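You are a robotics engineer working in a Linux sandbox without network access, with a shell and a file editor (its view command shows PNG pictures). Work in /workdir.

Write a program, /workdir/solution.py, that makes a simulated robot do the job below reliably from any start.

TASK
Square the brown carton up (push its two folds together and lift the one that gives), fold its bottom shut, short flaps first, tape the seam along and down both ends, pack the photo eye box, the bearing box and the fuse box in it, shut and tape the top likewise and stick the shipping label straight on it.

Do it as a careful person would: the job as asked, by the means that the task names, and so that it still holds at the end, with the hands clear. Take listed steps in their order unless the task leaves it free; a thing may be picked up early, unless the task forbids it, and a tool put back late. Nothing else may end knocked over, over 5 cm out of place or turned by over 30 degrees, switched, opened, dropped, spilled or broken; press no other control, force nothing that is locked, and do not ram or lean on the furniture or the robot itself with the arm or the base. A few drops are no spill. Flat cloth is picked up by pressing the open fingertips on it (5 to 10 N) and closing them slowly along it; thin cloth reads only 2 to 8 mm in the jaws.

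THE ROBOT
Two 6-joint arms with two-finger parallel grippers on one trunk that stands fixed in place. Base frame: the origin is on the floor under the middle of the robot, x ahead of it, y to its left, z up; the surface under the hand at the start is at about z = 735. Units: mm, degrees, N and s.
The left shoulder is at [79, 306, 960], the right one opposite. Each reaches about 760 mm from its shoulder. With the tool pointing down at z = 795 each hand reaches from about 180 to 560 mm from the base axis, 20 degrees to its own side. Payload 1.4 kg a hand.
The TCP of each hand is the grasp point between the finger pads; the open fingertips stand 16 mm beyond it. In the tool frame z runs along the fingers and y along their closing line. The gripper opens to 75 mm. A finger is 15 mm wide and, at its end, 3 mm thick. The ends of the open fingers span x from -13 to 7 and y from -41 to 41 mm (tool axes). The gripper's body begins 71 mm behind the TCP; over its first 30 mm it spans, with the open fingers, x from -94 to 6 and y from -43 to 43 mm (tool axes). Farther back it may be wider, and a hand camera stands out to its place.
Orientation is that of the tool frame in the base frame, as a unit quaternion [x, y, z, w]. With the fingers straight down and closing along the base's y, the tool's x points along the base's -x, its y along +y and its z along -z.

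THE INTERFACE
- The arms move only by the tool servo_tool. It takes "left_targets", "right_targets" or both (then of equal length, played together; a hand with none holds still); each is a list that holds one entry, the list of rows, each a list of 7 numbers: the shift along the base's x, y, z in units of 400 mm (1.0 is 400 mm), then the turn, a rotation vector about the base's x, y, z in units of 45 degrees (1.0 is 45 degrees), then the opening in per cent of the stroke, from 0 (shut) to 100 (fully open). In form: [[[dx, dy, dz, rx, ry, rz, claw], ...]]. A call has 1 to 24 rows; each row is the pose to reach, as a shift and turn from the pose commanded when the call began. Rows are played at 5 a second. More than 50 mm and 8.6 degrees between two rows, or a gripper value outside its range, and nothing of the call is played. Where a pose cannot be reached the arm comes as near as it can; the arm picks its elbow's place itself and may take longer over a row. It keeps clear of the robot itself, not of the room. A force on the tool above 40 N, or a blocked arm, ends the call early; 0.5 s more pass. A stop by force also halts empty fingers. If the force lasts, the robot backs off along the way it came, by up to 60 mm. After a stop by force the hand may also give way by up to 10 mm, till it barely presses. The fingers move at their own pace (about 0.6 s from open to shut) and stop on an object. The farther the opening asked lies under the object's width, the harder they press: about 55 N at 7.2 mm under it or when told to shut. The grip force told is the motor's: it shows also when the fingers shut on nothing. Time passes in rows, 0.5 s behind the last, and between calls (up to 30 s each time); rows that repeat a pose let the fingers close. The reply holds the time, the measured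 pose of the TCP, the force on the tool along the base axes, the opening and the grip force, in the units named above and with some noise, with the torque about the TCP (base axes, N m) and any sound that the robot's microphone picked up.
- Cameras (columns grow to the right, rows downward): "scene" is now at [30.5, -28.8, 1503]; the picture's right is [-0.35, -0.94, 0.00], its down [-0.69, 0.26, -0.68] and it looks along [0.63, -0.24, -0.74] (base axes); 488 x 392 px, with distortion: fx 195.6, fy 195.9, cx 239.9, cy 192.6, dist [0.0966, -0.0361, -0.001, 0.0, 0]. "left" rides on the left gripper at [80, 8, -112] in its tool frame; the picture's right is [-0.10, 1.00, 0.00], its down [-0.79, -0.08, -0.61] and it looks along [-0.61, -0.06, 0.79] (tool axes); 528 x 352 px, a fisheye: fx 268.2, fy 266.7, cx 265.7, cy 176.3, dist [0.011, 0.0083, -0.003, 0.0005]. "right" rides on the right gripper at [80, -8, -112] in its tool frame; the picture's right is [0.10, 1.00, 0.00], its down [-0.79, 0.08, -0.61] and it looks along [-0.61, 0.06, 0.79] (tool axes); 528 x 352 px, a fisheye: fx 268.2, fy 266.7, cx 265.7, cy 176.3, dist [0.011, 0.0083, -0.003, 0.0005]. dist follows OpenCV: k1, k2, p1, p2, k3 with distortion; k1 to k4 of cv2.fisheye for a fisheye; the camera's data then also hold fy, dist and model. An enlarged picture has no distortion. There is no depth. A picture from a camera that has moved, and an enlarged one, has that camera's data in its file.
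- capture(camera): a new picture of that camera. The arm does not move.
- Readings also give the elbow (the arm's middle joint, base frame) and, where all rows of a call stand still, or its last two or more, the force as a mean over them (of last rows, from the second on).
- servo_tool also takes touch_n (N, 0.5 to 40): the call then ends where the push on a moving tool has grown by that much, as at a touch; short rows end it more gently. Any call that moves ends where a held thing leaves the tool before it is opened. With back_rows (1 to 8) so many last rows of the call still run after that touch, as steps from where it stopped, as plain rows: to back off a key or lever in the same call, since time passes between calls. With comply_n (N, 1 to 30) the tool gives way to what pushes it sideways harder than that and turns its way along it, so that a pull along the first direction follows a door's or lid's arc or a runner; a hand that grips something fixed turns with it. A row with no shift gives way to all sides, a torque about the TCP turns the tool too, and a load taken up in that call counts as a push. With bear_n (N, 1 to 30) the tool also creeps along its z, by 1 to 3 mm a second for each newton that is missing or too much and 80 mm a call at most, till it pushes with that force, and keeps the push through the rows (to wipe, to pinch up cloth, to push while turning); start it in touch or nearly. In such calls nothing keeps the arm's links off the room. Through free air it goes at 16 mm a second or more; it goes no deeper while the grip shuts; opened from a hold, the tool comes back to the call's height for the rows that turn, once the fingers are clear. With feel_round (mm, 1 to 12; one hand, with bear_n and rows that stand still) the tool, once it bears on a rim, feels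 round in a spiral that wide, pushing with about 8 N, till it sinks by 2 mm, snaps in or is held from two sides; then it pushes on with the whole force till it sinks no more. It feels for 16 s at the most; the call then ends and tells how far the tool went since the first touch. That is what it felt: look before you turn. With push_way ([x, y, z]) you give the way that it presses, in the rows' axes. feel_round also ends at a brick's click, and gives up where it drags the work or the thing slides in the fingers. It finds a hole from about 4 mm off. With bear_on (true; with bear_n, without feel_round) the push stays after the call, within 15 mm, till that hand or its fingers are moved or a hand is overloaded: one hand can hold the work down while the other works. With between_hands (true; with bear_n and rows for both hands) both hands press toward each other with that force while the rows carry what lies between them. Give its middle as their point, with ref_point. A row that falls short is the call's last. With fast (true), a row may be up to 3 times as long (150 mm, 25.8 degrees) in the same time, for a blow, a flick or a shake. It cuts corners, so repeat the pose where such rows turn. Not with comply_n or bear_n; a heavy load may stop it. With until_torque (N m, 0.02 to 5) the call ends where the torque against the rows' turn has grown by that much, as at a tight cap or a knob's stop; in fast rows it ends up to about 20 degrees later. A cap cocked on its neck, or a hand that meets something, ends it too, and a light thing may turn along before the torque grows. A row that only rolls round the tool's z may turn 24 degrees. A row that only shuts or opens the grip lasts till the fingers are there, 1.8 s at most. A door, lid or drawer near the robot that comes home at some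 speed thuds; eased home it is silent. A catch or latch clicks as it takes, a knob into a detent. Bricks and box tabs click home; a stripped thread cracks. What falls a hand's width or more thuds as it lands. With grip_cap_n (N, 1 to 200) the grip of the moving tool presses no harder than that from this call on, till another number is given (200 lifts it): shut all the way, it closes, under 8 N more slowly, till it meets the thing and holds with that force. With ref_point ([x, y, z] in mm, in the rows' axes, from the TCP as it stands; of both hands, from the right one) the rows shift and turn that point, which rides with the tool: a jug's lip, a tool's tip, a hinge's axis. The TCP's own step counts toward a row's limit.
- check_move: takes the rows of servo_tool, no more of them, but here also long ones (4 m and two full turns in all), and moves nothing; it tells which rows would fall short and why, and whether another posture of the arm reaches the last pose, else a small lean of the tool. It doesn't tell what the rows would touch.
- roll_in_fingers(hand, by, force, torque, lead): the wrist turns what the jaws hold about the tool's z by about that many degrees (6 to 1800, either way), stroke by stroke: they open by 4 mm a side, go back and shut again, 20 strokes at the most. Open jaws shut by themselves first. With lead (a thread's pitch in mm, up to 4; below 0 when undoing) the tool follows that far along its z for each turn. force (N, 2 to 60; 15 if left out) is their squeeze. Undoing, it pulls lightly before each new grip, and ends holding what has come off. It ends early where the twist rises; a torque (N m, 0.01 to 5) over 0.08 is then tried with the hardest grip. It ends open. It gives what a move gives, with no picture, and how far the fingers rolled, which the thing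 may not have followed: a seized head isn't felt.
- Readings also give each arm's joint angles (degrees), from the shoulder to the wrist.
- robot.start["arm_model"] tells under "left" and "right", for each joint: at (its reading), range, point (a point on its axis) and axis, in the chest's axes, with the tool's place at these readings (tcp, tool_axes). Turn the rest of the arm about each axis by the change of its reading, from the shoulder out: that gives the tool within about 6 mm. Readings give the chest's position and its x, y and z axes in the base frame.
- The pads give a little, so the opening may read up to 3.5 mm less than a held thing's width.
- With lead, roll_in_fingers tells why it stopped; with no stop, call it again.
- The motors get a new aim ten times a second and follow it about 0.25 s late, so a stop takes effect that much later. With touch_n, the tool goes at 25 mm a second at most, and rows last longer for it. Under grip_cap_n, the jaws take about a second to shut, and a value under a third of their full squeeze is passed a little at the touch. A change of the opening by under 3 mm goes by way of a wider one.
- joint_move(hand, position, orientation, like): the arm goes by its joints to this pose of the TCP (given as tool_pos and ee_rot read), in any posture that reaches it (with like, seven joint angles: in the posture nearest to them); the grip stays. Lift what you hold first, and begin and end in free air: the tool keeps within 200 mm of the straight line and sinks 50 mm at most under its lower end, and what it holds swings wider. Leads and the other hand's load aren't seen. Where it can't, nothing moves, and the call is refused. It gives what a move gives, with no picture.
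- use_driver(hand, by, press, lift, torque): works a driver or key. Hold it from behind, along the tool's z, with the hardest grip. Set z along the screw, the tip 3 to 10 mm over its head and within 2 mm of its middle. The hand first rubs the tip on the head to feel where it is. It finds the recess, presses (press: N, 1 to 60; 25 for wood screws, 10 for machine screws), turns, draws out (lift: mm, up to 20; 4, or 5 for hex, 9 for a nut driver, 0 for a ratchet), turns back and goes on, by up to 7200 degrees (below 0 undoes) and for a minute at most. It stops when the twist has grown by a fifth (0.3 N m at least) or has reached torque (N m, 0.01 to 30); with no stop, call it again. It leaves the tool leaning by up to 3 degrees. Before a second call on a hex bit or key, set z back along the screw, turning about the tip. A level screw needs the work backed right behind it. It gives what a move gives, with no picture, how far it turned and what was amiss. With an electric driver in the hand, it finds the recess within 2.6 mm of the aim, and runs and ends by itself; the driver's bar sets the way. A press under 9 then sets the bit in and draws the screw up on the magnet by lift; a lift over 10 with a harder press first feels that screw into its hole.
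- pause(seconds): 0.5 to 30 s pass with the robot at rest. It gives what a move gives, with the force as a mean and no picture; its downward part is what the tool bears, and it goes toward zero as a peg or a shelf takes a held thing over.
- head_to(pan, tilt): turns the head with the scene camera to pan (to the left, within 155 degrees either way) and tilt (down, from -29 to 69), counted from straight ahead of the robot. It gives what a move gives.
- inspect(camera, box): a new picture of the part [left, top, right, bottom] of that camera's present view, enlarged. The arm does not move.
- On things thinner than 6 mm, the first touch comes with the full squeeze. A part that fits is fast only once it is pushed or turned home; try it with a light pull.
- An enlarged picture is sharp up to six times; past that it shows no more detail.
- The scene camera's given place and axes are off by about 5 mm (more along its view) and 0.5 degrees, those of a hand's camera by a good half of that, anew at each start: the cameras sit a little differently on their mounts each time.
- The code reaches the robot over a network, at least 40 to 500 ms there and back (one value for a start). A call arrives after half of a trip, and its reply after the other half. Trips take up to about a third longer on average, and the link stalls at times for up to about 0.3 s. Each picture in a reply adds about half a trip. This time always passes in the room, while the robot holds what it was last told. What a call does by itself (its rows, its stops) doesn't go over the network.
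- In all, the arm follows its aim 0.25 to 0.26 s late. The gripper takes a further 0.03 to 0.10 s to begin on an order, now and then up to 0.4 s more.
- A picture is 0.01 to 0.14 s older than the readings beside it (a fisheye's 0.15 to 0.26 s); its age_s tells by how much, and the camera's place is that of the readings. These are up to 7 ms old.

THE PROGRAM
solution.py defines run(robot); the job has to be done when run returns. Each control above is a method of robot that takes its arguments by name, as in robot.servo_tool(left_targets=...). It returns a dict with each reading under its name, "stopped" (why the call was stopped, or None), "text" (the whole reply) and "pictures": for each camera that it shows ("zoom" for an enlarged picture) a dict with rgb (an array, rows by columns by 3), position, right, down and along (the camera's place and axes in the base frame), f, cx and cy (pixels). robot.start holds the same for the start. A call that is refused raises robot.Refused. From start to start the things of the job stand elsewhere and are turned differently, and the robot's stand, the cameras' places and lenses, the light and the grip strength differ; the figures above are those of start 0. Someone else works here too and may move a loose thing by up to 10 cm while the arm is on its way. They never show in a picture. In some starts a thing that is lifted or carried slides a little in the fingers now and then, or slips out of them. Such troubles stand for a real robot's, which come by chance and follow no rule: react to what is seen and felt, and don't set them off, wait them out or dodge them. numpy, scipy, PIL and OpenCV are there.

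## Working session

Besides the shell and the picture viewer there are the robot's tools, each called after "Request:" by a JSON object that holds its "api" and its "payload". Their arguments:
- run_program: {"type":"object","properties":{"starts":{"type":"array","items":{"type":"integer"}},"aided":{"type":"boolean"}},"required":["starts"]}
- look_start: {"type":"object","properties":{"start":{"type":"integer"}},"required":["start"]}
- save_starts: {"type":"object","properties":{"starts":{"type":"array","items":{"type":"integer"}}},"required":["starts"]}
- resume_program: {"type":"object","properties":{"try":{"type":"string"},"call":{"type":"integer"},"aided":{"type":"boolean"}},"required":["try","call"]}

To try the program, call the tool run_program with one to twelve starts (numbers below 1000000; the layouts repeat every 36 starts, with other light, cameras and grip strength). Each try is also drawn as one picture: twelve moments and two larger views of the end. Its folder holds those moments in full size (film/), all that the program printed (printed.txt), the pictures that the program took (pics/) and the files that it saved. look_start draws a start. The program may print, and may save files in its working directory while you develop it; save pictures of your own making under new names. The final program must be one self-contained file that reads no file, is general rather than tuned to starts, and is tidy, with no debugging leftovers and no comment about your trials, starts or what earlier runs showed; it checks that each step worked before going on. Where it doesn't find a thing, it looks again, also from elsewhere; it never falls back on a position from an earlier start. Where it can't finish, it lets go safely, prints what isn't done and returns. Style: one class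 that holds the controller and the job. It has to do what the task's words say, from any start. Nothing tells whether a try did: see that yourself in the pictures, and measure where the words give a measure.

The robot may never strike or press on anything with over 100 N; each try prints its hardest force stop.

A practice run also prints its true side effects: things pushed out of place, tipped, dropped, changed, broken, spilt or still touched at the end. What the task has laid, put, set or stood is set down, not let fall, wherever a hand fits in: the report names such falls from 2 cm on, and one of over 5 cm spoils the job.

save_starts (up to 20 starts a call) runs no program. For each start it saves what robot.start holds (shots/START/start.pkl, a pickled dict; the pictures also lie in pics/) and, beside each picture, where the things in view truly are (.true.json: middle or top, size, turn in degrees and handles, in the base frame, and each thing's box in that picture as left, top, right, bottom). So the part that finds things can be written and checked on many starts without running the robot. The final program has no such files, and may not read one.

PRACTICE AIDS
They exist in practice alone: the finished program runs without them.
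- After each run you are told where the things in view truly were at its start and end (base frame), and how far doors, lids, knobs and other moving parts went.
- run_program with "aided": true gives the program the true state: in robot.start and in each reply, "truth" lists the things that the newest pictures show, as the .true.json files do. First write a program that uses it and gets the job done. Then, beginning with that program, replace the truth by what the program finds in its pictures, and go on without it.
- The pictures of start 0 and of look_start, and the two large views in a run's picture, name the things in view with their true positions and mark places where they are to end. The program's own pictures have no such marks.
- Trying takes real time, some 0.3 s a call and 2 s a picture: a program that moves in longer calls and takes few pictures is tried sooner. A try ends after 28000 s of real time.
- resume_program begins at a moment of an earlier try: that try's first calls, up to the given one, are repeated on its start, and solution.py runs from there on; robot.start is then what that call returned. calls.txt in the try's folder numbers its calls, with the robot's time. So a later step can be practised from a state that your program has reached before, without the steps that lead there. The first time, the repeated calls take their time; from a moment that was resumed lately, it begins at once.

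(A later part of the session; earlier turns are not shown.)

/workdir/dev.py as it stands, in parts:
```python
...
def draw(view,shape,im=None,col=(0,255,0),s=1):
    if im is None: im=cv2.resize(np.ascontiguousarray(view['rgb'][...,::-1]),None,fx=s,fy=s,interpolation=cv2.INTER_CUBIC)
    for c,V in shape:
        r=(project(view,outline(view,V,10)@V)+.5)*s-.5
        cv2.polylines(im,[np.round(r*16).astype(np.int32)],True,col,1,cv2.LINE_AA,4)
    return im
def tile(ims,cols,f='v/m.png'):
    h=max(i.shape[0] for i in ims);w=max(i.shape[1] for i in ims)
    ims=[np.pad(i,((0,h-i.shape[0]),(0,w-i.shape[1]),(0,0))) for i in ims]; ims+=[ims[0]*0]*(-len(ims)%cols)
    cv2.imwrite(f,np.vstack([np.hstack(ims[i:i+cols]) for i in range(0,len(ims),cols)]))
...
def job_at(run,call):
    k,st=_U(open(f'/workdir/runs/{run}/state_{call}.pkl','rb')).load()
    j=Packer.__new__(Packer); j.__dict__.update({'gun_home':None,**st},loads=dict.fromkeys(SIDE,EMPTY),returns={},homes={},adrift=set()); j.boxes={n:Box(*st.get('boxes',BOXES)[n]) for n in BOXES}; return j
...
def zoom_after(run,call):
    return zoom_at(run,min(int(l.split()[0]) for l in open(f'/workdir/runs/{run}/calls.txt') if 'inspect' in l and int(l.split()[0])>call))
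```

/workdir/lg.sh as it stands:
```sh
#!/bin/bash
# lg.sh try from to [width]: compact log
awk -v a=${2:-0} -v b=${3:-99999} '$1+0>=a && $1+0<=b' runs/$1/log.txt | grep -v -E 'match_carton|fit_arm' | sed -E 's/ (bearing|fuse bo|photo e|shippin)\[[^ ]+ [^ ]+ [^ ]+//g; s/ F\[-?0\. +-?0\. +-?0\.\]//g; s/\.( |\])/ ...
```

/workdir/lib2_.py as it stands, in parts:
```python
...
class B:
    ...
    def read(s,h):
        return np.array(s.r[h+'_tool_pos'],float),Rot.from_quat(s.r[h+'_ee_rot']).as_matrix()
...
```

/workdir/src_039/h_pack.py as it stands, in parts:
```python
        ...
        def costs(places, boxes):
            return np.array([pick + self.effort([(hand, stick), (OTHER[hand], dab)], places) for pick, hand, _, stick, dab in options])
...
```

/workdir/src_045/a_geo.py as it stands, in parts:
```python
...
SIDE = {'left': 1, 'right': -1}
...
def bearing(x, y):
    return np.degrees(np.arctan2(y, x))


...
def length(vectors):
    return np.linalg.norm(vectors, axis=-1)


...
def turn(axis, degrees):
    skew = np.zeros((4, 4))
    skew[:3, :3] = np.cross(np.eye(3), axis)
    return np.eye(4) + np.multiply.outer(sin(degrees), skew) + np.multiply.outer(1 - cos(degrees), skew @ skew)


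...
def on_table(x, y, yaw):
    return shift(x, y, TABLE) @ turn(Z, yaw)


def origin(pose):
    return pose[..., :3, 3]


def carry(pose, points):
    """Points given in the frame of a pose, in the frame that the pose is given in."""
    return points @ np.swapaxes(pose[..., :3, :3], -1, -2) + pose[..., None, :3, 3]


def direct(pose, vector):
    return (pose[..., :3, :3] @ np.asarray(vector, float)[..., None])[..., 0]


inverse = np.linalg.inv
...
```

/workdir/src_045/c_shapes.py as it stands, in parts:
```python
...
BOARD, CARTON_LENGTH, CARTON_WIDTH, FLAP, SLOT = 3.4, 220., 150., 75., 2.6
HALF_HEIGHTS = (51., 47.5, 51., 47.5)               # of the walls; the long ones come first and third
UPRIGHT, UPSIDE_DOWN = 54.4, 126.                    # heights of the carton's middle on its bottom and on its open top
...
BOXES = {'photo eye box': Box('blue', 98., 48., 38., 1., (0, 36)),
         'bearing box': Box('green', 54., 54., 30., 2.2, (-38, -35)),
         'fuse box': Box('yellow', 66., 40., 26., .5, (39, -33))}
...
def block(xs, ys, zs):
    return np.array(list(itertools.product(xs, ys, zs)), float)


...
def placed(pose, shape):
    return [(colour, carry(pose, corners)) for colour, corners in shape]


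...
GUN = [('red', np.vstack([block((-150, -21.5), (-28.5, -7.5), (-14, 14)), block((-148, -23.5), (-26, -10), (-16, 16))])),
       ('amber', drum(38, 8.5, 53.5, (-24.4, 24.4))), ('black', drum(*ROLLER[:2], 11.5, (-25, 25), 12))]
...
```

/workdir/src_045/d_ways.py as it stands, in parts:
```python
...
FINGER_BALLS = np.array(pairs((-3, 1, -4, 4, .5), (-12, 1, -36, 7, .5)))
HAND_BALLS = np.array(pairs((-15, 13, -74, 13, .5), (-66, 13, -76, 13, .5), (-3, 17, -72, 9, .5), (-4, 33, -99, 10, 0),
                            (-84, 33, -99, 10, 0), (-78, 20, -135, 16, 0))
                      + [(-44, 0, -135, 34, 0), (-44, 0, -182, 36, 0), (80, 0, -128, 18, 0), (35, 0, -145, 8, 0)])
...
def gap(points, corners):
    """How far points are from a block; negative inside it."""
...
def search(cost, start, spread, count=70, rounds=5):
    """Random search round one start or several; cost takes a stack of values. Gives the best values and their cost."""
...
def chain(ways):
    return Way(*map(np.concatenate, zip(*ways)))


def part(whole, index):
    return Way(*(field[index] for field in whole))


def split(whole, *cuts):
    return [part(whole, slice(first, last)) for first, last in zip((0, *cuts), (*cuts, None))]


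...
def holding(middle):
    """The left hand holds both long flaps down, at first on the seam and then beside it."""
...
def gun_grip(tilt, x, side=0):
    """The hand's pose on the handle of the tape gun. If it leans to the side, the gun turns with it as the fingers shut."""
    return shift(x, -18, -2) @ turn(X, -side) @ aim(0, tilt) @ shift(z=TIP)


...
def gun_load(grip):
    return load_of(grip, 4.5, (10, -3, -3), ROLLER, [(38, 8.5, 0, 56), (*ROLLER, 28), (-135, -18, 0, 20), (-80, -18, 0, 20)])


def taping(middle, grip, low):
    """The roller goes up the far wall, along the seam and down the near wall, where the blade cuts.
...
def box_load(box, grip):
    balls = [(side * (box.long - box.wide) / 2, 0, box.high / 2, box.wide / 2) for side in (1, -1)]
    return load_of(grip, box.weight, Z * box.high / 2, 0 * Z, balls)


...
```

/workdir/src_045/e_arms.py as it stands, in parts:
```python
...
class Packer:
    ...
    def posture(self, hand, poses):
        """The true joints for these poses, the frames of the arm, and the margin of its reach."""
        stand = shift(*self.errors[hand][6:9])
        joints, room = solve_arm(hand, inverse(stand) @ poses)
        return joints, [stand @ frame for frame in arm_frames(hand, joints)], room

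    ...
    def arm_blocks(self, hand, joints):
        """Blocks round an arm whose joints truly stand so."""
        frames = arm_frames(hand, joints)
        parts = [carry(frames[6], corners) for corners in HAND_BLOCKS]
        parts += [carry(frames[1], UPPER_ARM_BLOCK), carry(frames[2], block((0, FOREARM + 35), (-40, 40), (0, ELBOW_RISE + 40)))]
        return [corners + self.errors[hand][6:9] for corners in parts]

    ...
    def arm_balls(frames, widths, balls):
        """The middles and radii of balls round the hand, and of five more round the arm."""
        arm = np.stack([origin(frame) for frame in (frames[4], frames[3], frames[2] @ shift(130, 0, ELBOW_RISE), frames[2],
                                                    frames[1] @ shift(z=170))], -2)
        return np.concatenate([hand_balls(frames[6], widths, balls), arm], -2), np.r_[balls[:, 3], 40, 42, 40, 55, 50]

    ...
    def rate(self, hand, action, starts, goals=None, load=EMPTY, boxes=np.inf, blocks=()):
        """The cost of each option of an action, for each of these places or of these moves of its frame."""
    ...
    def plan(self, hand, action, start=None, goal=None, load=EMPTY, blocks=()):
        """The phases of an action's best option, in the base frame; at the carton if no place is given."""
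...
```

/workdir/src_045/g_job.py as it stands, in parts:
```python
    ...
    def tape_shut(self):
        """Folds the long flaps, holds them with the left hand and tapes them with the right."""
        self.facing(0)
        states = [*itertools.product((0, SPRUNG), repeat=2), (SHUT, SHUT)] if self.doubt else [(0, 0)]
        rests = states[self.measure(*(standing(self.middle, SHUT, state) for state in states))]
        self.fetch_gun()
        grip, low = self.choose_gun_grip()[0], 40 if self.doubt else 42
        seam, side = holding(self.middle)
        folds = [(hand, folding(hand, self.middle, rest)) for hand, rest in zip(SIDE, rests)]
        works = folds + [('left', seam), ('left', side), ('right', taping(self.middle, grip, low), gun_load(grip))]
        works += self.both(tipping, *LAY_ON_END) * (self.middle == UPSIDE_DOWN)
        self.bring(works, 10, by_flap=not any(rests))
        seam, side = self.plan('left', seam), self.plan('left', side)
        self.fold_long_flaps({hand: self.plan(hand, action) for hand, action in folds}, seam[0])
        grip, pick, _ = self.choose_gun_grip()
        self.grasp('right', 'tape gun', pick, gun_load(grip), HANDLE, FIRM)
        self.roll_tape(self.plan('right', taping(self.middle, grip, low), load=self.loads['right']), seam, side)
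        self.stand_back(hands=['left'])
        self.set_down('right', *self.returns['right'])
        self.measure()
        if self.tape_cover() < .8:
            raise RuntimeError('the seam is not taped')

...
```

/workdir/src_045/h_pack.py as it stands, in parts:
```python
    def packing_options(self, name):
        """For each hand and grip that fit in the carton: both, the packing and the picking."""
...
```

```bash
cd /workdir && cat > t.py <<'E'
exec(open('dev.py').read())
import re
for s in (34,28,4,3,16):
  run=f'045_start{s}'; L=open(f'runs/{run}/log.txt').read()
  for k,mid in ((6,UPSIDE_DOWN),(13,UPRIGHT)):
    a=re.search(rf'(\d+) +\d+ +\d+ ==== {k} ',L); j=job_at(run,int(a[1]))
    part_=L[a.end():]; part_=part_[:part_.index('roll_tape')]
    j.places['carton']=np.array([float(v) for v in re.findall(r'measure: \d \[(.*?)\]',part_)[-1].split()])
    seam,side=holding(mid); costs=j.rate('left',side,j.places['carton'])
    seam,side=j.plan('left',seam),j.plan('left',side)
    grip=gun_grip(21,-43); tape=j.plan('right',taping(mid,grip,42),load=gun_load(grip))
    q=j.posture('right',tape[3].poses[-1])[0]; B=j.arm_blocks('right',q)
    w=chain([part(seam[0],[-1]),seam[1],side[0]]); fr=j.posture('left',w.poses)[1]
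    balls=np.vstack([FINGER_BALLS,HAND_BALLS]); m,r=j.arm_balls(fr,w.widths,balls)
    G=np.array([gap(m,c)-r for c in B])
    print(s,k,j.places['carton'],costs.argmin(),[(int(G[:,i].min()),*map(int,np.unravel_index(G[:,i].argmin(),G[:,i].shape))) for i in range(5)])
print(np.vstack([FINGER_BALLS,HAND_BALLS])[16:,:4])
E
python t.py; cat src/c_shapes.py | sed -n 1,149p
```

```text
34 6 [ 463.  -120.8   -5.4] 8 [(37, 0, 12), (23, 0, 12), (76, 0, 13), (69, 0, 13), (72, 0, 13)]
34 13 [ 466.8 -164.8   -1.2] 8 [(37, 0, 12), (23, 0, 12), (76, 0, 13), (69, 0, 13), (72, 0, 13)]
28 6 [429.6 -84.5   5.5] 8 [(37, 0, 12), (23, 0, 12), (76, 0, 13), (69, 0, 13), (72, 0, 13)]
28 13 [420.1 -65.2  13.9] 8 [(37, 0, 12), (23, 0, 12), (76, 0, 13), (69, 0, 13), (72, 0, 13)]
4 6 [ 456.2 -116.1   -4.2] 8 [(37, 0, 12), (23, 0, 12), (76, 0, 13), (69, 0, 13), (72, 0, 13)]
4 13 [ 454.  -175.7   -3.1] 8 [(37, 0, 12), (23, 0, 12), (76, 0, 13), (69, 0, 13), (72, 0, 13)]
3 6 [ 430.7 -114.5   -0.2] 8 [(37, 0, 12), (23, 0, 12), (76, 0, 13), (69, 0, 13), (72, 0, 13)]
3 13 [386.1 -57.5  15.5] 8 [(37, 0, 12), (23, 0, 12), (76, 0, 13), (69, 0, 13), (72, 0, 13)]
16 6 [340.2  -3.1  24.1] 8 [(49, 0, 12), (40, 0, 12), (76, 0, 13), (69, 0, 13), (72, 0, 13)]
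16 13 [ 474.4 -183.1   -2.9] 8 [(49, 0, 12), (40, 0, 12), (76, 0, 13), (69, 0, 13), (72, 0, 13)]
[[ -44.    0. -135.   34.]
 [ -44.    0. -182.   36.]
 [  80.    0. -128.   18.]
 [  35.    0. -145.    8.]]
# ---------------------------------------------------------------- the things of the job

BOARD, CARTON_LENGTH, CARTON_WIDTH, FLAP, SLOT = 3.4, 220., 150., 75., 2.6
HALF_HEIGHTS = (51., 47.5, 51., 47.5)               # of the walls; the long ones come first and third
UPRIGHT, UPSIDE_DOWN = 54.4, 126.                    # heights of the carton's middle on its bottom and on its open top
FLAT = 2.2                                           # angle between the walls of the folded carton
Box = namedtuple('Box', 'colour long wide high weight berth')
BOXES = {'photo eye box': Box('blue', 98., 48., 38., 1., (0, 36)),
         'bearing box': Box('green', 54., 54., 30., 2.2, (-38, -35)),
         'fuse box': Box('yellow', 66., 40., 26., .5, (39, -33))}
LABEL_LENGTH, LABEL_WIDTH, FEEDER_HEIGHT = 114., 76., 75.


def block(xs, ys, zs):
    return np.array(list(itertools.product(xs, ys, zs)), float)


def drum(x, y, radius, zs, sides=24):
    angles = np.arange(sides) * 360 / sides
    return np.concatenate([np.column_stack([x + radius * cos(angles), y + radius * sin(angles), z + 0 * angles])
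                           for z in zs])


def placed(pose, shape):
    return [(colour, carry(pose, corners)) for colour, corners in shape]


def carton_shape(corner=90., upper=(0, 0, 0, 0), lower=(0, 0, 0, 0)):
    """The carton round its middle, x along its length; corner is the angle between its walls."""
    parts, across = [], np.array([cos(corner), sin(corner), 0]) * CARTON_WIDTH / 2
    for k, half in enumerate(HALF_HEIGHTS):
        middle, width = (X * CARTON_LENGTH / 2, CARTON_WIDTH) if k % 2 else (-across, CARTON_LENGTH)
        wall = turn(Z, 180 * (k // 2)) @ shift(*middle) @ turn(Z, corner * (k % 2))
        parts.append(carry(wall, block((-width / 2, width / 2), (-BOARD, 0), (-half, half))))
        flap = block((SLOT - width / 2, width / 2 - SLOT), (-BOARD, 0), (0, FLAP))
        parts.append(carry(wall @ shift(z=half) @ turn(X, -upper[k]), flap))
        parts.append(carry(wall @ turn(Y, 180) @ shift(z=half) @ turn(X, -lower[k]), flap))
    return [('card', corners) for corners in parts]


def lying_shape(corner):
    """The carton on its lower long wall, round that wall's middle; x points to the folding side."""
    rise = shift(cos(corner) * CARTON_WIDTH / 2, 0, BOARD + sin(corner) * CARTON_WIDTH / 2)
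    return placed(rise @ turn(X, 90), carton_shape(corner))


def standing(middle, short=0, long=(0, 0)):
    """The carton with its upper flaps at these angles, the left long one first; middle is UPRIGHT or UPSIDE_DOWN."""
    return placed(shift(z=middle), carton_shape(90, (long[1], short, long[0], short), [90 * (middle == UPRIGHT)] * 4))


SHUT, SPRUNG = 90, 48                                # angles of a flap that is held down and of one let go again
ON_END = placed(shift(z=CARTON_LENGTH / 2 + BOARD) @ turn(Y, 90), carton_shape(upper=[90] * 4))


def box_shape(box):
    return [(box.colour, block((-box.long / 2, box.long / 2), (-box.wide / 2, box.wide / 2), (0, box.high)))]


def on_its_side(box):
    return box._replace(wide=box.high, high=box.wide)


# x points from the free end of the label to its far end
LABEL = [('white', block((-LABEL_LENGTH / 2, LABEL_LENGTH / 2), (-LABEL_WIDTH / 2, LABEL_WIDTH / 2), [FEEDER_HEIGHT]))]


# The tape gun's x runs from its handle to its roller, and its z along the roller.
GUN_REST, HANDLE = 29., 22.                          # height of its middle when it lies on the table; width of its handle
ROLLER, ROLLER_RADIUS = np.array([141.5, -50.5, 0]), 12.
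GUN = [('red', np.vstack([block((-150, -21.5), (-28.5, -7.5), (-14, 14)), block((-148, -23.5), (-26, -10), (-16, 16))])),
       ('amber', drum(38, 8.5, 53.5, (-24.4, 24.4))), ('black', drum(*ROLLER[:2], 11.5, (-25, 25), 12))]

LEAFLET_FACE = shift(-96.5) @ turn(Y, 29) @ turn(Y, -90)
LEAFLET_PICTURES = np.array([[218, 151, 0], [228, 50, 0], [230, -50, 0], [232, -149, 0], [137, 150, 0], [140, 50, 0],
                             [130, -50, 0], [52, 100, 0], [58, -101, 0]], float)
LEAFLET = [('card', carry(LEAFLET_FACE, drum(x, y, 30, [0], 8))) for x, y, _ in LEAFLET_PICTURES]


def ring(x, y, z, middle=0):
    """Eight points round a rectangle."""
    return np.delete(block((middle - x, middle, middle + x), (-y, 0, y), [z]), 4, 0)


def box_marks(box):
    return [(box.colour, ring(box.long / 2 + beyond, box.wide / 2 + beyond, box.high), weight)
            for beyond, weight in ((-4, 1), (30, -1))]


# What to look for from above: a colour, points of the thing, and whether it shows there or not.
MARKS = {
    'carton': [('card', ring(173, 114, 10, 75), 1), ('card', ring(200, 140, 10, 75), -1)],
    'tape gun': [('amber', drum(38, 8.5, 46, [53], 8), .5), ('red', block((-135, -90, -45, 38), [-16], [45]), .5),
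                 ('red', block((-135, -90), (-75, 40), [45]), -.5), ('amber', drum(38, 8.5, 95, [53], 8), -.5)],
    'label': [('white', ring(42, 28, FEEDER_HEIGHT), 1), ('white', block((0, 35, 70), (-49, 49), [FEEDER_HEIGHT]), -.75),
              ('white', block([72], (-20, 20), [FEEDER_HEIGHT]), -.25)],
    'leaflet': [('card', carry(LEAFLET_FACE, LEAFLET_PICTURES), 1.3),
                ('card', carry(LEAFLET_FACE, LEAFLET_PICTURES + [0, -56, 0]), -.7),
                ('card', carry(LEAFLET_FACE, block((35, 70), (-175, -20, 20, 175), [0])), -.6)],
    **{name: box_marks(box) for name, box in BOXES.items()}}
SHAPES = {'tape gun': placed(shift(z=GUN_REST), GUN), 'label': LABEL, 'leaflet': LEAFLET}


def scan(view, marks, xs, ys, yaws):
    """How well marks fit at best within these ranges, up to about 1, and at which place (x, y, yaw)."""
    step, border = 4, 80
    xs, ys = (np.arange(low - step * border, high + step * border, step) for low, high in (xs, ys))
    maps = {(colour, z): from_above(view, cv2.blur(tint(view, colour), (3, 3)), TABLE + z, xs, ys)
            for colour, z in {(colour, round(z, -1)) for colour, points, _ in marks for z in points[:, 2]}}
    best = 0., (0., 0., 0.)
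    for yaw in yaws:
        score = 0
        for colour, points, weight in marks:
            for x, y, z in carry(turn(Z, yaw), points):
                i, j = round(x / step), round(y / step)
                score = score + weight / len(points) * maps[colour, round(z, -1)][border + i:i - border, border + j:j - border]
        i, j = np.unravel_index(np.nan_to_num(score).argmax(), score.shape)
        if score[i, j] > best[0]:
            best = score[i, j], (xs[border + i], ys[border + j], yaw)
    return best


def table_edges(view):
    """The x of the table's near edge, or of what hides it, and the y of its left edge."""
    def last_rise(light):
        rises = np.ma.masked_invalid(np.log(light[6:] / light[:-6]))
        strength = np.array([np.percentile(row.compressed(), 30) if row.count() > 15 else 0 for row in rises])
        return np.nonzero(strength >= min(.3, .7 * strength.max()))[0][-1]
    grey = np.where(tint(view, 'card') > .6, np.nan, view['light'])
    xs, ys = np.arange(120, 460, 2.), np.arange(620, 150, -2.)
    near = xs[last_rise(from_above(view, grey, TABLE, xs, np.arange(-450, 240, 6.)))]
    return near, ys[last_rise(from_above(view, grey, TABLE, np.arange(near + 30, 800, 6), ys).T)]


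def settle(view, thing, place):
    """The place of a thing with this shape, refined in a close view, and how well it fits."""
    def shape(values):
        return placed(on_table(*values), thing)
    if thing is not LABEL:
        place = climb(lambda values: agreement(view, shape(values)), place, (6, 6, 6))[0]
    return fit(lambda values: [(view, shape(values))], place, (10, 10, 10), (24, 12, 8, 4, 2, 2))[:2]


def slot_light(view, place):
    """How light the folded carton is where the slots between its flaps should be."""
    slots = carry(on_table(*place), block(range(32, 50, 2), np.r_[-120:-55:4, 58:120:4], [9]))
    return sample(view['light'], project(view, slots), 255).reshape(9, -1).mean(1).min()
```

```bash
cd /workdir && for s in 28 34 12 3 4 16 32 1; do echo -n "$s: "; ./lg.sh 045_start$s 0 9999 250 | awk '/==== 9/{p=1} /==== 12/{p=0} p' | grep -E '====|F\[0 0 -2\]|F\[-?0 -?0 -2\]|final|measure' | sed -E 's/^ *[0-9]+ [0-9]+ [0-9]+ //; s/ F\[[^]]*\]//; s/==== [0-9]+ pack the (....).*/\1/; s/measure: 0 (\[[^]]*\]).*/\1/' | uniq | awk '/^\[/{m=$0; next} /^[lr] /{printf "%s %s; ", m, $0; m=""; next} {printf "%s ", $0}' | sed -E 's/\.[0-9]//g'; echo; done; cat > t.py <<'E'
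exec(open('dev.py').read())
import re
ims=[]
for s in (28,34,12,3,4,16,32,1):
    run=f'045_start{s}'; L=open(f'runs/{run}/log.txt').read()
    c=int(re.search(r'(\d+) +\d+ +\d+ ==== 12',L)[1])
    im=cv2.imread(zoom_after(run,c))[40:350,90:400]; cv2.putText(im,str(s),(5,15),0,.5,(0,255,255)); ims.append(cv2.convertScaleAbs(im,alpha=1.5))
tile(ims,4)
E
python t.py
```

```text
28: phot phot [328 -68 -1 ] l [345 -37 769] e[3 -3 6] w51; bear [327 -68 -1 ] l [297 -98 763] e[5 -8 14] w56;  l [290 -98 763] e[2 -4 9] w56; fuse fuse [329 -68 -2] l [375 -101 756] e[-2 3 1] w40; 
34: phot [479 -240 -1] l [468 13 757] e[-2 1 1] w48; [479 -240 -1] r [480 -210 769] e[-1 0 -1] w48; bear let_go RuntimeError: stopped in row 11 (left hand): the held thing left the tool; the commanded pose is now the measured one bear [479 -240 -1] r [448 -270 763] e[25 3 17] w54;  r [440 -270 763] e[28 4 17] w54;  r [456 -271 763] e[22 4 17] w54; fuse [481 -241 -1 ] l [468 78 745] e[-0 -1 7] w39; [481 -241 -1 ] r [528 -273 756] e[5 -1 20] w40;  r [520 -274 756] e[6 -1 19] w40;  r [535 -273 756] e[0 -0 19] w39; 
12: phot [414 -88 7] l [379 98 757] e[3 -3 8] w48; [413 -88 8 ] r [410 -58 769] e[-2 -0 -0] w48; bear [415 -75 36] l [397 -128 763] e[2 -3 6] w54; fuse [413 -73 36] l [470 -70 756] e[-0 1 8] w41; 
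3: phot [412 -121 21] l [366 54 757] e[-1 0 4] w48; [412 -121 21] r [393 -96 769] e[2 1 6] w48; bear [412 -121 21] l [396 -161 763] e[2 -2 6] w54; fuse let_go RuntimeError: stopped in row 8 (left hand): the held thing left the tool; the commanded pose is now the measured one fuse [411 -119 21] l [445 -140 756] e[-1 2 5] w39; 
4: phot [483 -272 11] l [459 3 757] e[-2 3 -0] w48; [483 -272 11 ] r [478 -242 769] e[0 -1 -0] w48; bear [483 -272 11 ] l [460 29 749] e[-1 1 4] w54; [483 -272 11] r [460 -308 763] e[19 3 15] w54;  r [452 -309 763] e[20 3 15] w54;  r [468 -307 763] e[16 3 15] w54; fuse [483 -270 10] l [460 68 745] e[-0 1 4] w40; [483 -271 10] r [535 -293 756] e[7 -1 19] w40;  r [528 -295 756] e[10 0 19] w39;  r [542 -290 756] e[1 -1 16] w39; 
16: phot phot [321 -80 3] l [358 112 757] e[-1 2 3] w48; [320 -80 3] r [311 -51 770] e[1 -1 2] w48; bear [320 -80 3] l [285 -113 763] e[10 -7 13] w54;  l [277 -113 763] e[10 -6 11] w54;  l [292 -113 763] e[10 -7 13] w54; fuse [325 -82 2] l [374 -112 756] e[-0 3 1] w39; 
32: phot [360 -51 7] l [373 -19 769] e[-2 -2 5] w50; bear [357 -52 7] l [324 -88 763] e[12 -6 13] w54;  l [316 -88 763] e[12 -7 11] w54;  l [332 -88 763] e[11 -7 14] w54; fuse [362 -56 6] l [413 -81 756] e[-0 2 -0] w40; 
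1: phot [340 -111 12] l [349 -78 769] e[8 -19 17] w48;  l [357 -77 769] e[5 -19 16] w48;  l [341 -79 769] e[6 -19 17] w48; bear [341 -113 11] l [318 -149 763] e[4 -13 29] w54;  l [310 -150 763] e[6 -9 16] w54;  l [325 -148 763] e[3 -8 10] w54; fuse [342 -114 9 ] r [393 -138 756] e[-3 -2 0] w40; 
```

View /workdir/v/m.png

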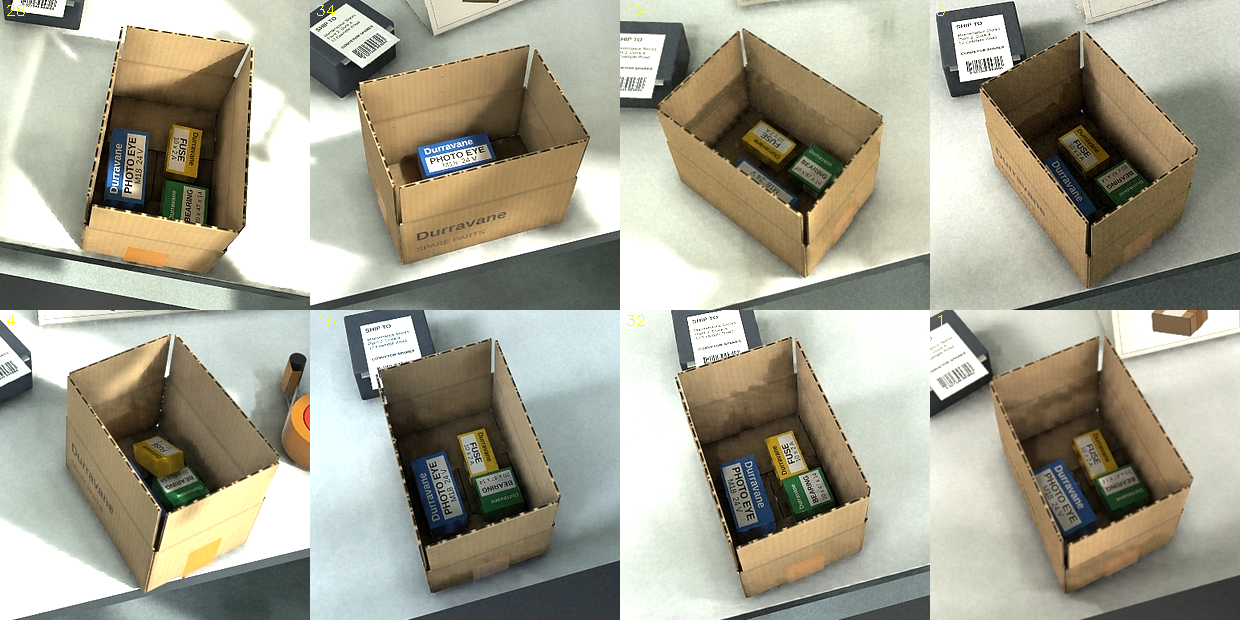

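```bash
cd /workdir && cat > t.py <<'E'
exec(open('dev.py').read())
import re
for s,name,hand,goal,e in ((34,'bearing box','right',(448,-270,763),(25,3,17)),(4,'bearing box','right',(460,-308,763),(19,3,15)),(16,'bearing box','left',(285,-113,763),(10,-7,13)),(32,'bearing box','left',(324,-88,763),(12,-6,13)),(28,'bearing box','left',(297,-98,763),(5,-8,14)),(12,'bearing box','left',(397,-128,763),(2,-3,6)),(3,'bearing box','left',(396,-161,763),(2,-2,6)),(1,'photo eye box','left',(349,-78,769),(8,-19,17)),(1,'bearing box','left',(318,-149,763),(4,-13,29)),(32,'photo eye box','left',(373,-19,769),(-2,-2,5))):
    run=f'045_start{s}'; L=open(f'runs/{run}/log.txt').read()
    k=9+[*BOXES].index(name)
    a=re.search(rf'(\d+) +\d+ +\d+ ==== {k} ',L); j=job_at(run,int(a[1]))
    part_=L[a.end():]; part_=part_[:part_.index(f'==== {k+1}')]
    j.places['carton']=P=np.array([float(v) for v in re.findall(r'measure: \d \[(.*?)\]',part_)[-1].split()])
    best=[]
    for h,grip,action,pick in j.packing_options(name):
        if h!=hand: continue
        load=box_load(BOXES[name],grip); c=j.rate(h,action,P,None,load); ph=action[c.argmin()][1]
        best.append((length(origin(on_table(*P)@ph[0].poses[-1])-goal),c.min(),bearing(-grip[2,2],grip[0,2]),ph[0].poses[-1]))
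    for d,c,lean,pose in sorted(best,key=lambda b:b[0])[:2]:
        if d>2.2: continue
        fr=j.posture(hand,(on_table(*P)@pose)[None])[1]
        balls=np.vstack([FINGER_BALLS,HAND_BALLS]); m,r=j.arm_balls(fr,np.array([BOXES[name].wide]),balls); m=carry(inverse(on_table(*P)),m[0])
        walls=[carry(turn(Z,90*k),block((half,half+3.4),(-110,110),(0,UPRIGHT+HALF_HEIGHTS[k%2-1]+FLAP))) for k,half in enumerate((110,75)*2)]
        print(s,name[:4],hand,f'd{d:.1f} c{c:.1f} lean {lean:.0f} toolx',pose[:3,0],'e',direct(turn(Z,-P[2]),np.array(e,float)),[(int((gap(m,w)-r).min()),int((gap(m,w)-r).argmin())) for w in walls],'cam',m[18])
print(np.vstack([FINGER_BALLS,HAND_BALLS])[:,:4].tolist())
E
python t.py
```

```text
34 bear right d0.6 c1028.7 lean 12 toolx [ 1.  -0.1 -0.2] e [24.9  3.7 17. ] [(17, 18), (14, 20), (8, 13), (15, 0)] cam [ 74.9   2.9 131.7]
34 bear right d0.6 c3.9 lean -12 toolx [-1.   0.1  0.2] e [24.9  3.7 17. ] [(19, 15), (14, 20), (10, 18), (12, 7)] cam [-81.6  13.2 163.4]
4 bear right d0.5 c4.0 lean -12 toolx [-1.   0.1  0.2] e [19.2 -0.7 15. ] [(19, 14), (14, 20), (10, 18), (12, 7)] cam [-81.6  13.2 163.4]
4 bear right d1.8 c1307.6 lean 12 toolx [ 1.  -0.  -0.2] e [19.2 -0.7 15. ] [(17, 18), (30, 20), (8, 12), (7, 8)] cam [ 74.9  -7.4 132.3]
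16 bear left d0.5 c3.0 lean -18 toolx [-1.   0.1  0.3] e [ 9.6 -7.6 13. ] [(9, 20), (16, 20), (17, 18), (9, 7)] cam [-74.5  14.6 167.7]
16 bear left d1.9 c144.7 lean 18 toolx [ 1.  -0.1 -0.3] e [ 9.6 -7.6 13. ] [(14, 18), (30, 20), (12, 13), (6, 8)] cam [ 77.6 -10.  121. ]
32 bear left d0.5 c2.9 lean -18 toolx [-1.   0.1  0.3] e [11.1 -7.5 13. ] [(9, 20), (16, 20), (17, 18), (9, 7)] cam [-74.5  14.6 167.7]
32 bear left d2.0 c149.4 lean 18 toolx [ 1.  -0.1 -0.3] e [11.1 -7.5 13. ] [(14, 18), (30, 20), (12, 12), (6, 8)] cam [ 77.6 -10.  121. ]
28 bear left d0.6 c3.0 lean -12 toolx [-1.   0.1  0.2] e [ 5.1 -7.9 14. ] [(19, 14), (14, 20), (10, 18), (12, 7)] cam [-81.6  13.2 163.4]
28 bear left d2.1 c195.5 lean 12 toolx [ 1.  -0.  -0.2] e [ 5.1 -7.9 14. ] [(17, 18), (30, 20), (8, 12), (7, 8)] cam [ 74.9  -7.4 132.3]
12 bear left d0.6 c2.7 lean 24 toolx [ 0.9 -0.1 -0.4] e [-0.2 -3.6  6. ] [(12, 18), (14, 20), (17, 12), (14, 8)] cam [ 79.1  -4.6 108.7]
3 bear left d0.6 c3.8 lean 12 toolx [ 1.  -0.1 -0.2] e [ 1.1 -2.6  6. ] [(17, 18), (14, 20), (8, 12), (15, 0)] cam [ 74.9   2.9 131.7]
3 bear left d0.6 c167.3 lean -12 toolx [-1.   0.1  0.2] e [ 1.1 -2.6  6. ] [(19, 14), (14, 20), (10, 18), (12, 7)] cam [-81.6  13.2 163.4]
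1 phot left d0.4 c255.6 lean 12 toolx [-1.   0.  -0.2] e [  3.8 -20.3  17. ] [(22, 12), (10, 8), (3, 18), (33, 20)] cam [-88.9   6.6 139.4]
1 phot left d0.4 c4.4 lean -12 toolx [ 1.  -0.   0.2] e [  3.8 -20.3  17. ] [(24, 18), (8, 7), (5, 14), (30, 20)] cam [ 67.6  -0.9 171.8]
1 bear left d0.6 c5.5 lean 12 toolx [ 1.  -0.1 -0.2] e [  1.4 -13.5  29. ] [(17, 18), (14, 20), (8, 12), (15, 0)] cam [ 74.9   2.9 131.7]
1 bear left d0.6 c3.0 lean -12 toolx [-1.   0.1  0.2] e [  1.4 -13.5  29. ] [(19, 15), (14, 20), (10, 18), (12, 7)] cam [-81.6  13.2 163.4]
32 phot left d0.6 c4.2 lean 6 toolx [-1.   0.  -0.1] e [-2.2 -1.7  5. ] [(10, 13), (11, 8), (15, 18), (32, 20)] cam [-76.9   4.3 149.5]
32 phot left d0.6 c4.6 lean 12 toolx [-1.   0.  -0.2] e [-2.2 -1.7  5. ] [(22, 12), (10, 8), (3, 18), (33, 20)] cam [-88.9   6.6 139.4]
[[-3.0, 1.0, -4.0, 4.0], [-3.0, -1.0, -4.0, 4.0], [-12.0, 1.0, -36.0, 7.0], [-12.0, -1.0, -36.0, 7.0], [-15.0, 13.0, -74.0, 13.0], [-15.0, -13.0, -74.0, 13.0], [-66.0, 13.0, -76.0, 13.0], [-66.0, -13.0, -76.0, 13.0], [-3.0, 17.0, -72.0, 9.0], [-3.0, -17.0, -72.0, 9.0], [-4.0, 33.0, -99.0, 10.0], [-4.0, -33.0, -99.0, 10.0], [-84.0, 33.0, -99.0, 10.0], [-84.0, -33.0, -99.0, 10.0], [-78.0, 20.0, -135.0, 16.0], [-78.0, -20.0, -135.0, 16.0], [-44.0, 0.0, -135.0, 34.0], [-44.0, 0.0, -182.0, 36.0], [80.0, 0.0, -128.0, 18.0], [35.0, 0.0, -145.0, 8.0]]
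```

```bash
cd /workdir
cat > t.py <<'E'
exec(open('dev.py').read())
ims=[]
for f in sorted(glob.glob('runs/045_start19/gun_*.pkl'))+sorted(glob.glob('runs/045_start12/gun_*.pkl'))[:2]+sorted(glob.glob('runs/045_start4/gun_*.pkl'))[1:3]:
    v,gun=pickle.load(open(f,'rb')); im=draw(v,placed(gun,GUN))[:300,110:430]; cv2.putText(im,f[9:],(5,15),0,.45,(0,255,255)); ims.append(im)
tile(ims,3)
E
python t.py; grep -h -A3 -E '==== (5|12) ' /dev/null; for s in 28 34 12 3 4 16 32 1 11 19; do ./lg.sh 045_start$s 0 9999 | grep -E 'w2[0-9] \| r .* w2[0-9]' | grep -v 'F\[' | sed -E 's/^[^e]*e(\[[^]]*\])[^e]*e(\[[^]]*\]).*/\1\2/' | tr '\n' ' '; done; grep -n -A22 '^def tint' src/b_see.py; grep -n -A12 '^def agreement' src/b_see.py
```

```text
[-0 3 8][1 -1 8] [1 -2 9][-1 -2 8] [0 -2 11][5 -3 12] [2 -1 11][-3 -2 8] [-0 1 9][1 -2 8] [2 -2 12][-5 -1 4] [-1 2 10][3 -0 8] [3 -1 12][-4 -0 5] [1 1 9][1 -1 6] [4 -1 10][-0 -0 10] [-1 -0 4][1 -2 4] [0 -0 7][-2 -1 5] [-1 2 8][0 1 8] [1 -1 8][-2 2 5] [0 0 10][1 -2 4] [0 -2 9][-4 -0 4] [1 -1 7][-1 -1 7] [1 2 7][2 -0 6] 23:def tint(view, colour):
24-    """How much each pixel has of a colour, from 0 to 1; white is on a scale of ratios with no ends."""
25-    if colour not in view['tints']:
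26-        if colour == 'white':
27-            print_size = np.ones((1 + 2 * int(view['f'] / 350),) * 2, np.uint8)
28-            amount = np.log(cv2.morphologyEx(view['light'], cv2.MORPH_CLOSE, print_size)) / 1.3
29-        elif colour == 'black':
30-            amount = np.clip(2.2 - 3 * view['light'] / np.median(view['light']), 0, 1)
31-        else:
32-            hue, tolerance, strength = HUES[colour]
33-            along = view['chroma'] * np.exp(-1j * np.radians(hue))
34-            stray = abs(along.imag) - along.real * sin(tolerance)
35-            amount = np.clip(along.real / strength, 0, 1) * np.clip(1 - stray / .06, 0, 1)
36-        view['tints'][colour] = amount.astype(np.float32)
37-    return view['tints'][colour]
38-
39-
40-def project(view, points):
41-    x, y, z = np.moveaxis((points - origin(view['pose'])) @ view['pose'][:3, :3], -1, 0)
42-    off, k = np.hypot(x, y) + 1e-9, view.get('dist')
43-    if view.get('model') == 'fisheye':
44-        angle = np.arctan2(off, z)
45-        radius = angle * np.polyval([*k[3::-1], 1], angle ** 2)
84:def agreement(view, shape):
85-    """Pixels of the right colour under a shape, less a share for those of a wrong one."""
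86-    total = 0
87-    for colour in {colour for colour, _ in shape}:
88-        mask = paint(view, [part for part in shape if part[0] == colour])
89-        total += (cv2.mean(tint(view, colour), mask)[0] - .35) * cv2.countNonZero(mask)
90-    return total
91-
92-
93-def climb(score, start, steps, halvings=3):
94-    """Pattern search for the values with the best score."""
95-    best, top = np.array(start, float), score(start)
96-    for moves in (np.diag(steps)[np.nonzero(steps)] / 2 ** k for k in range(halvings + 1)):
```

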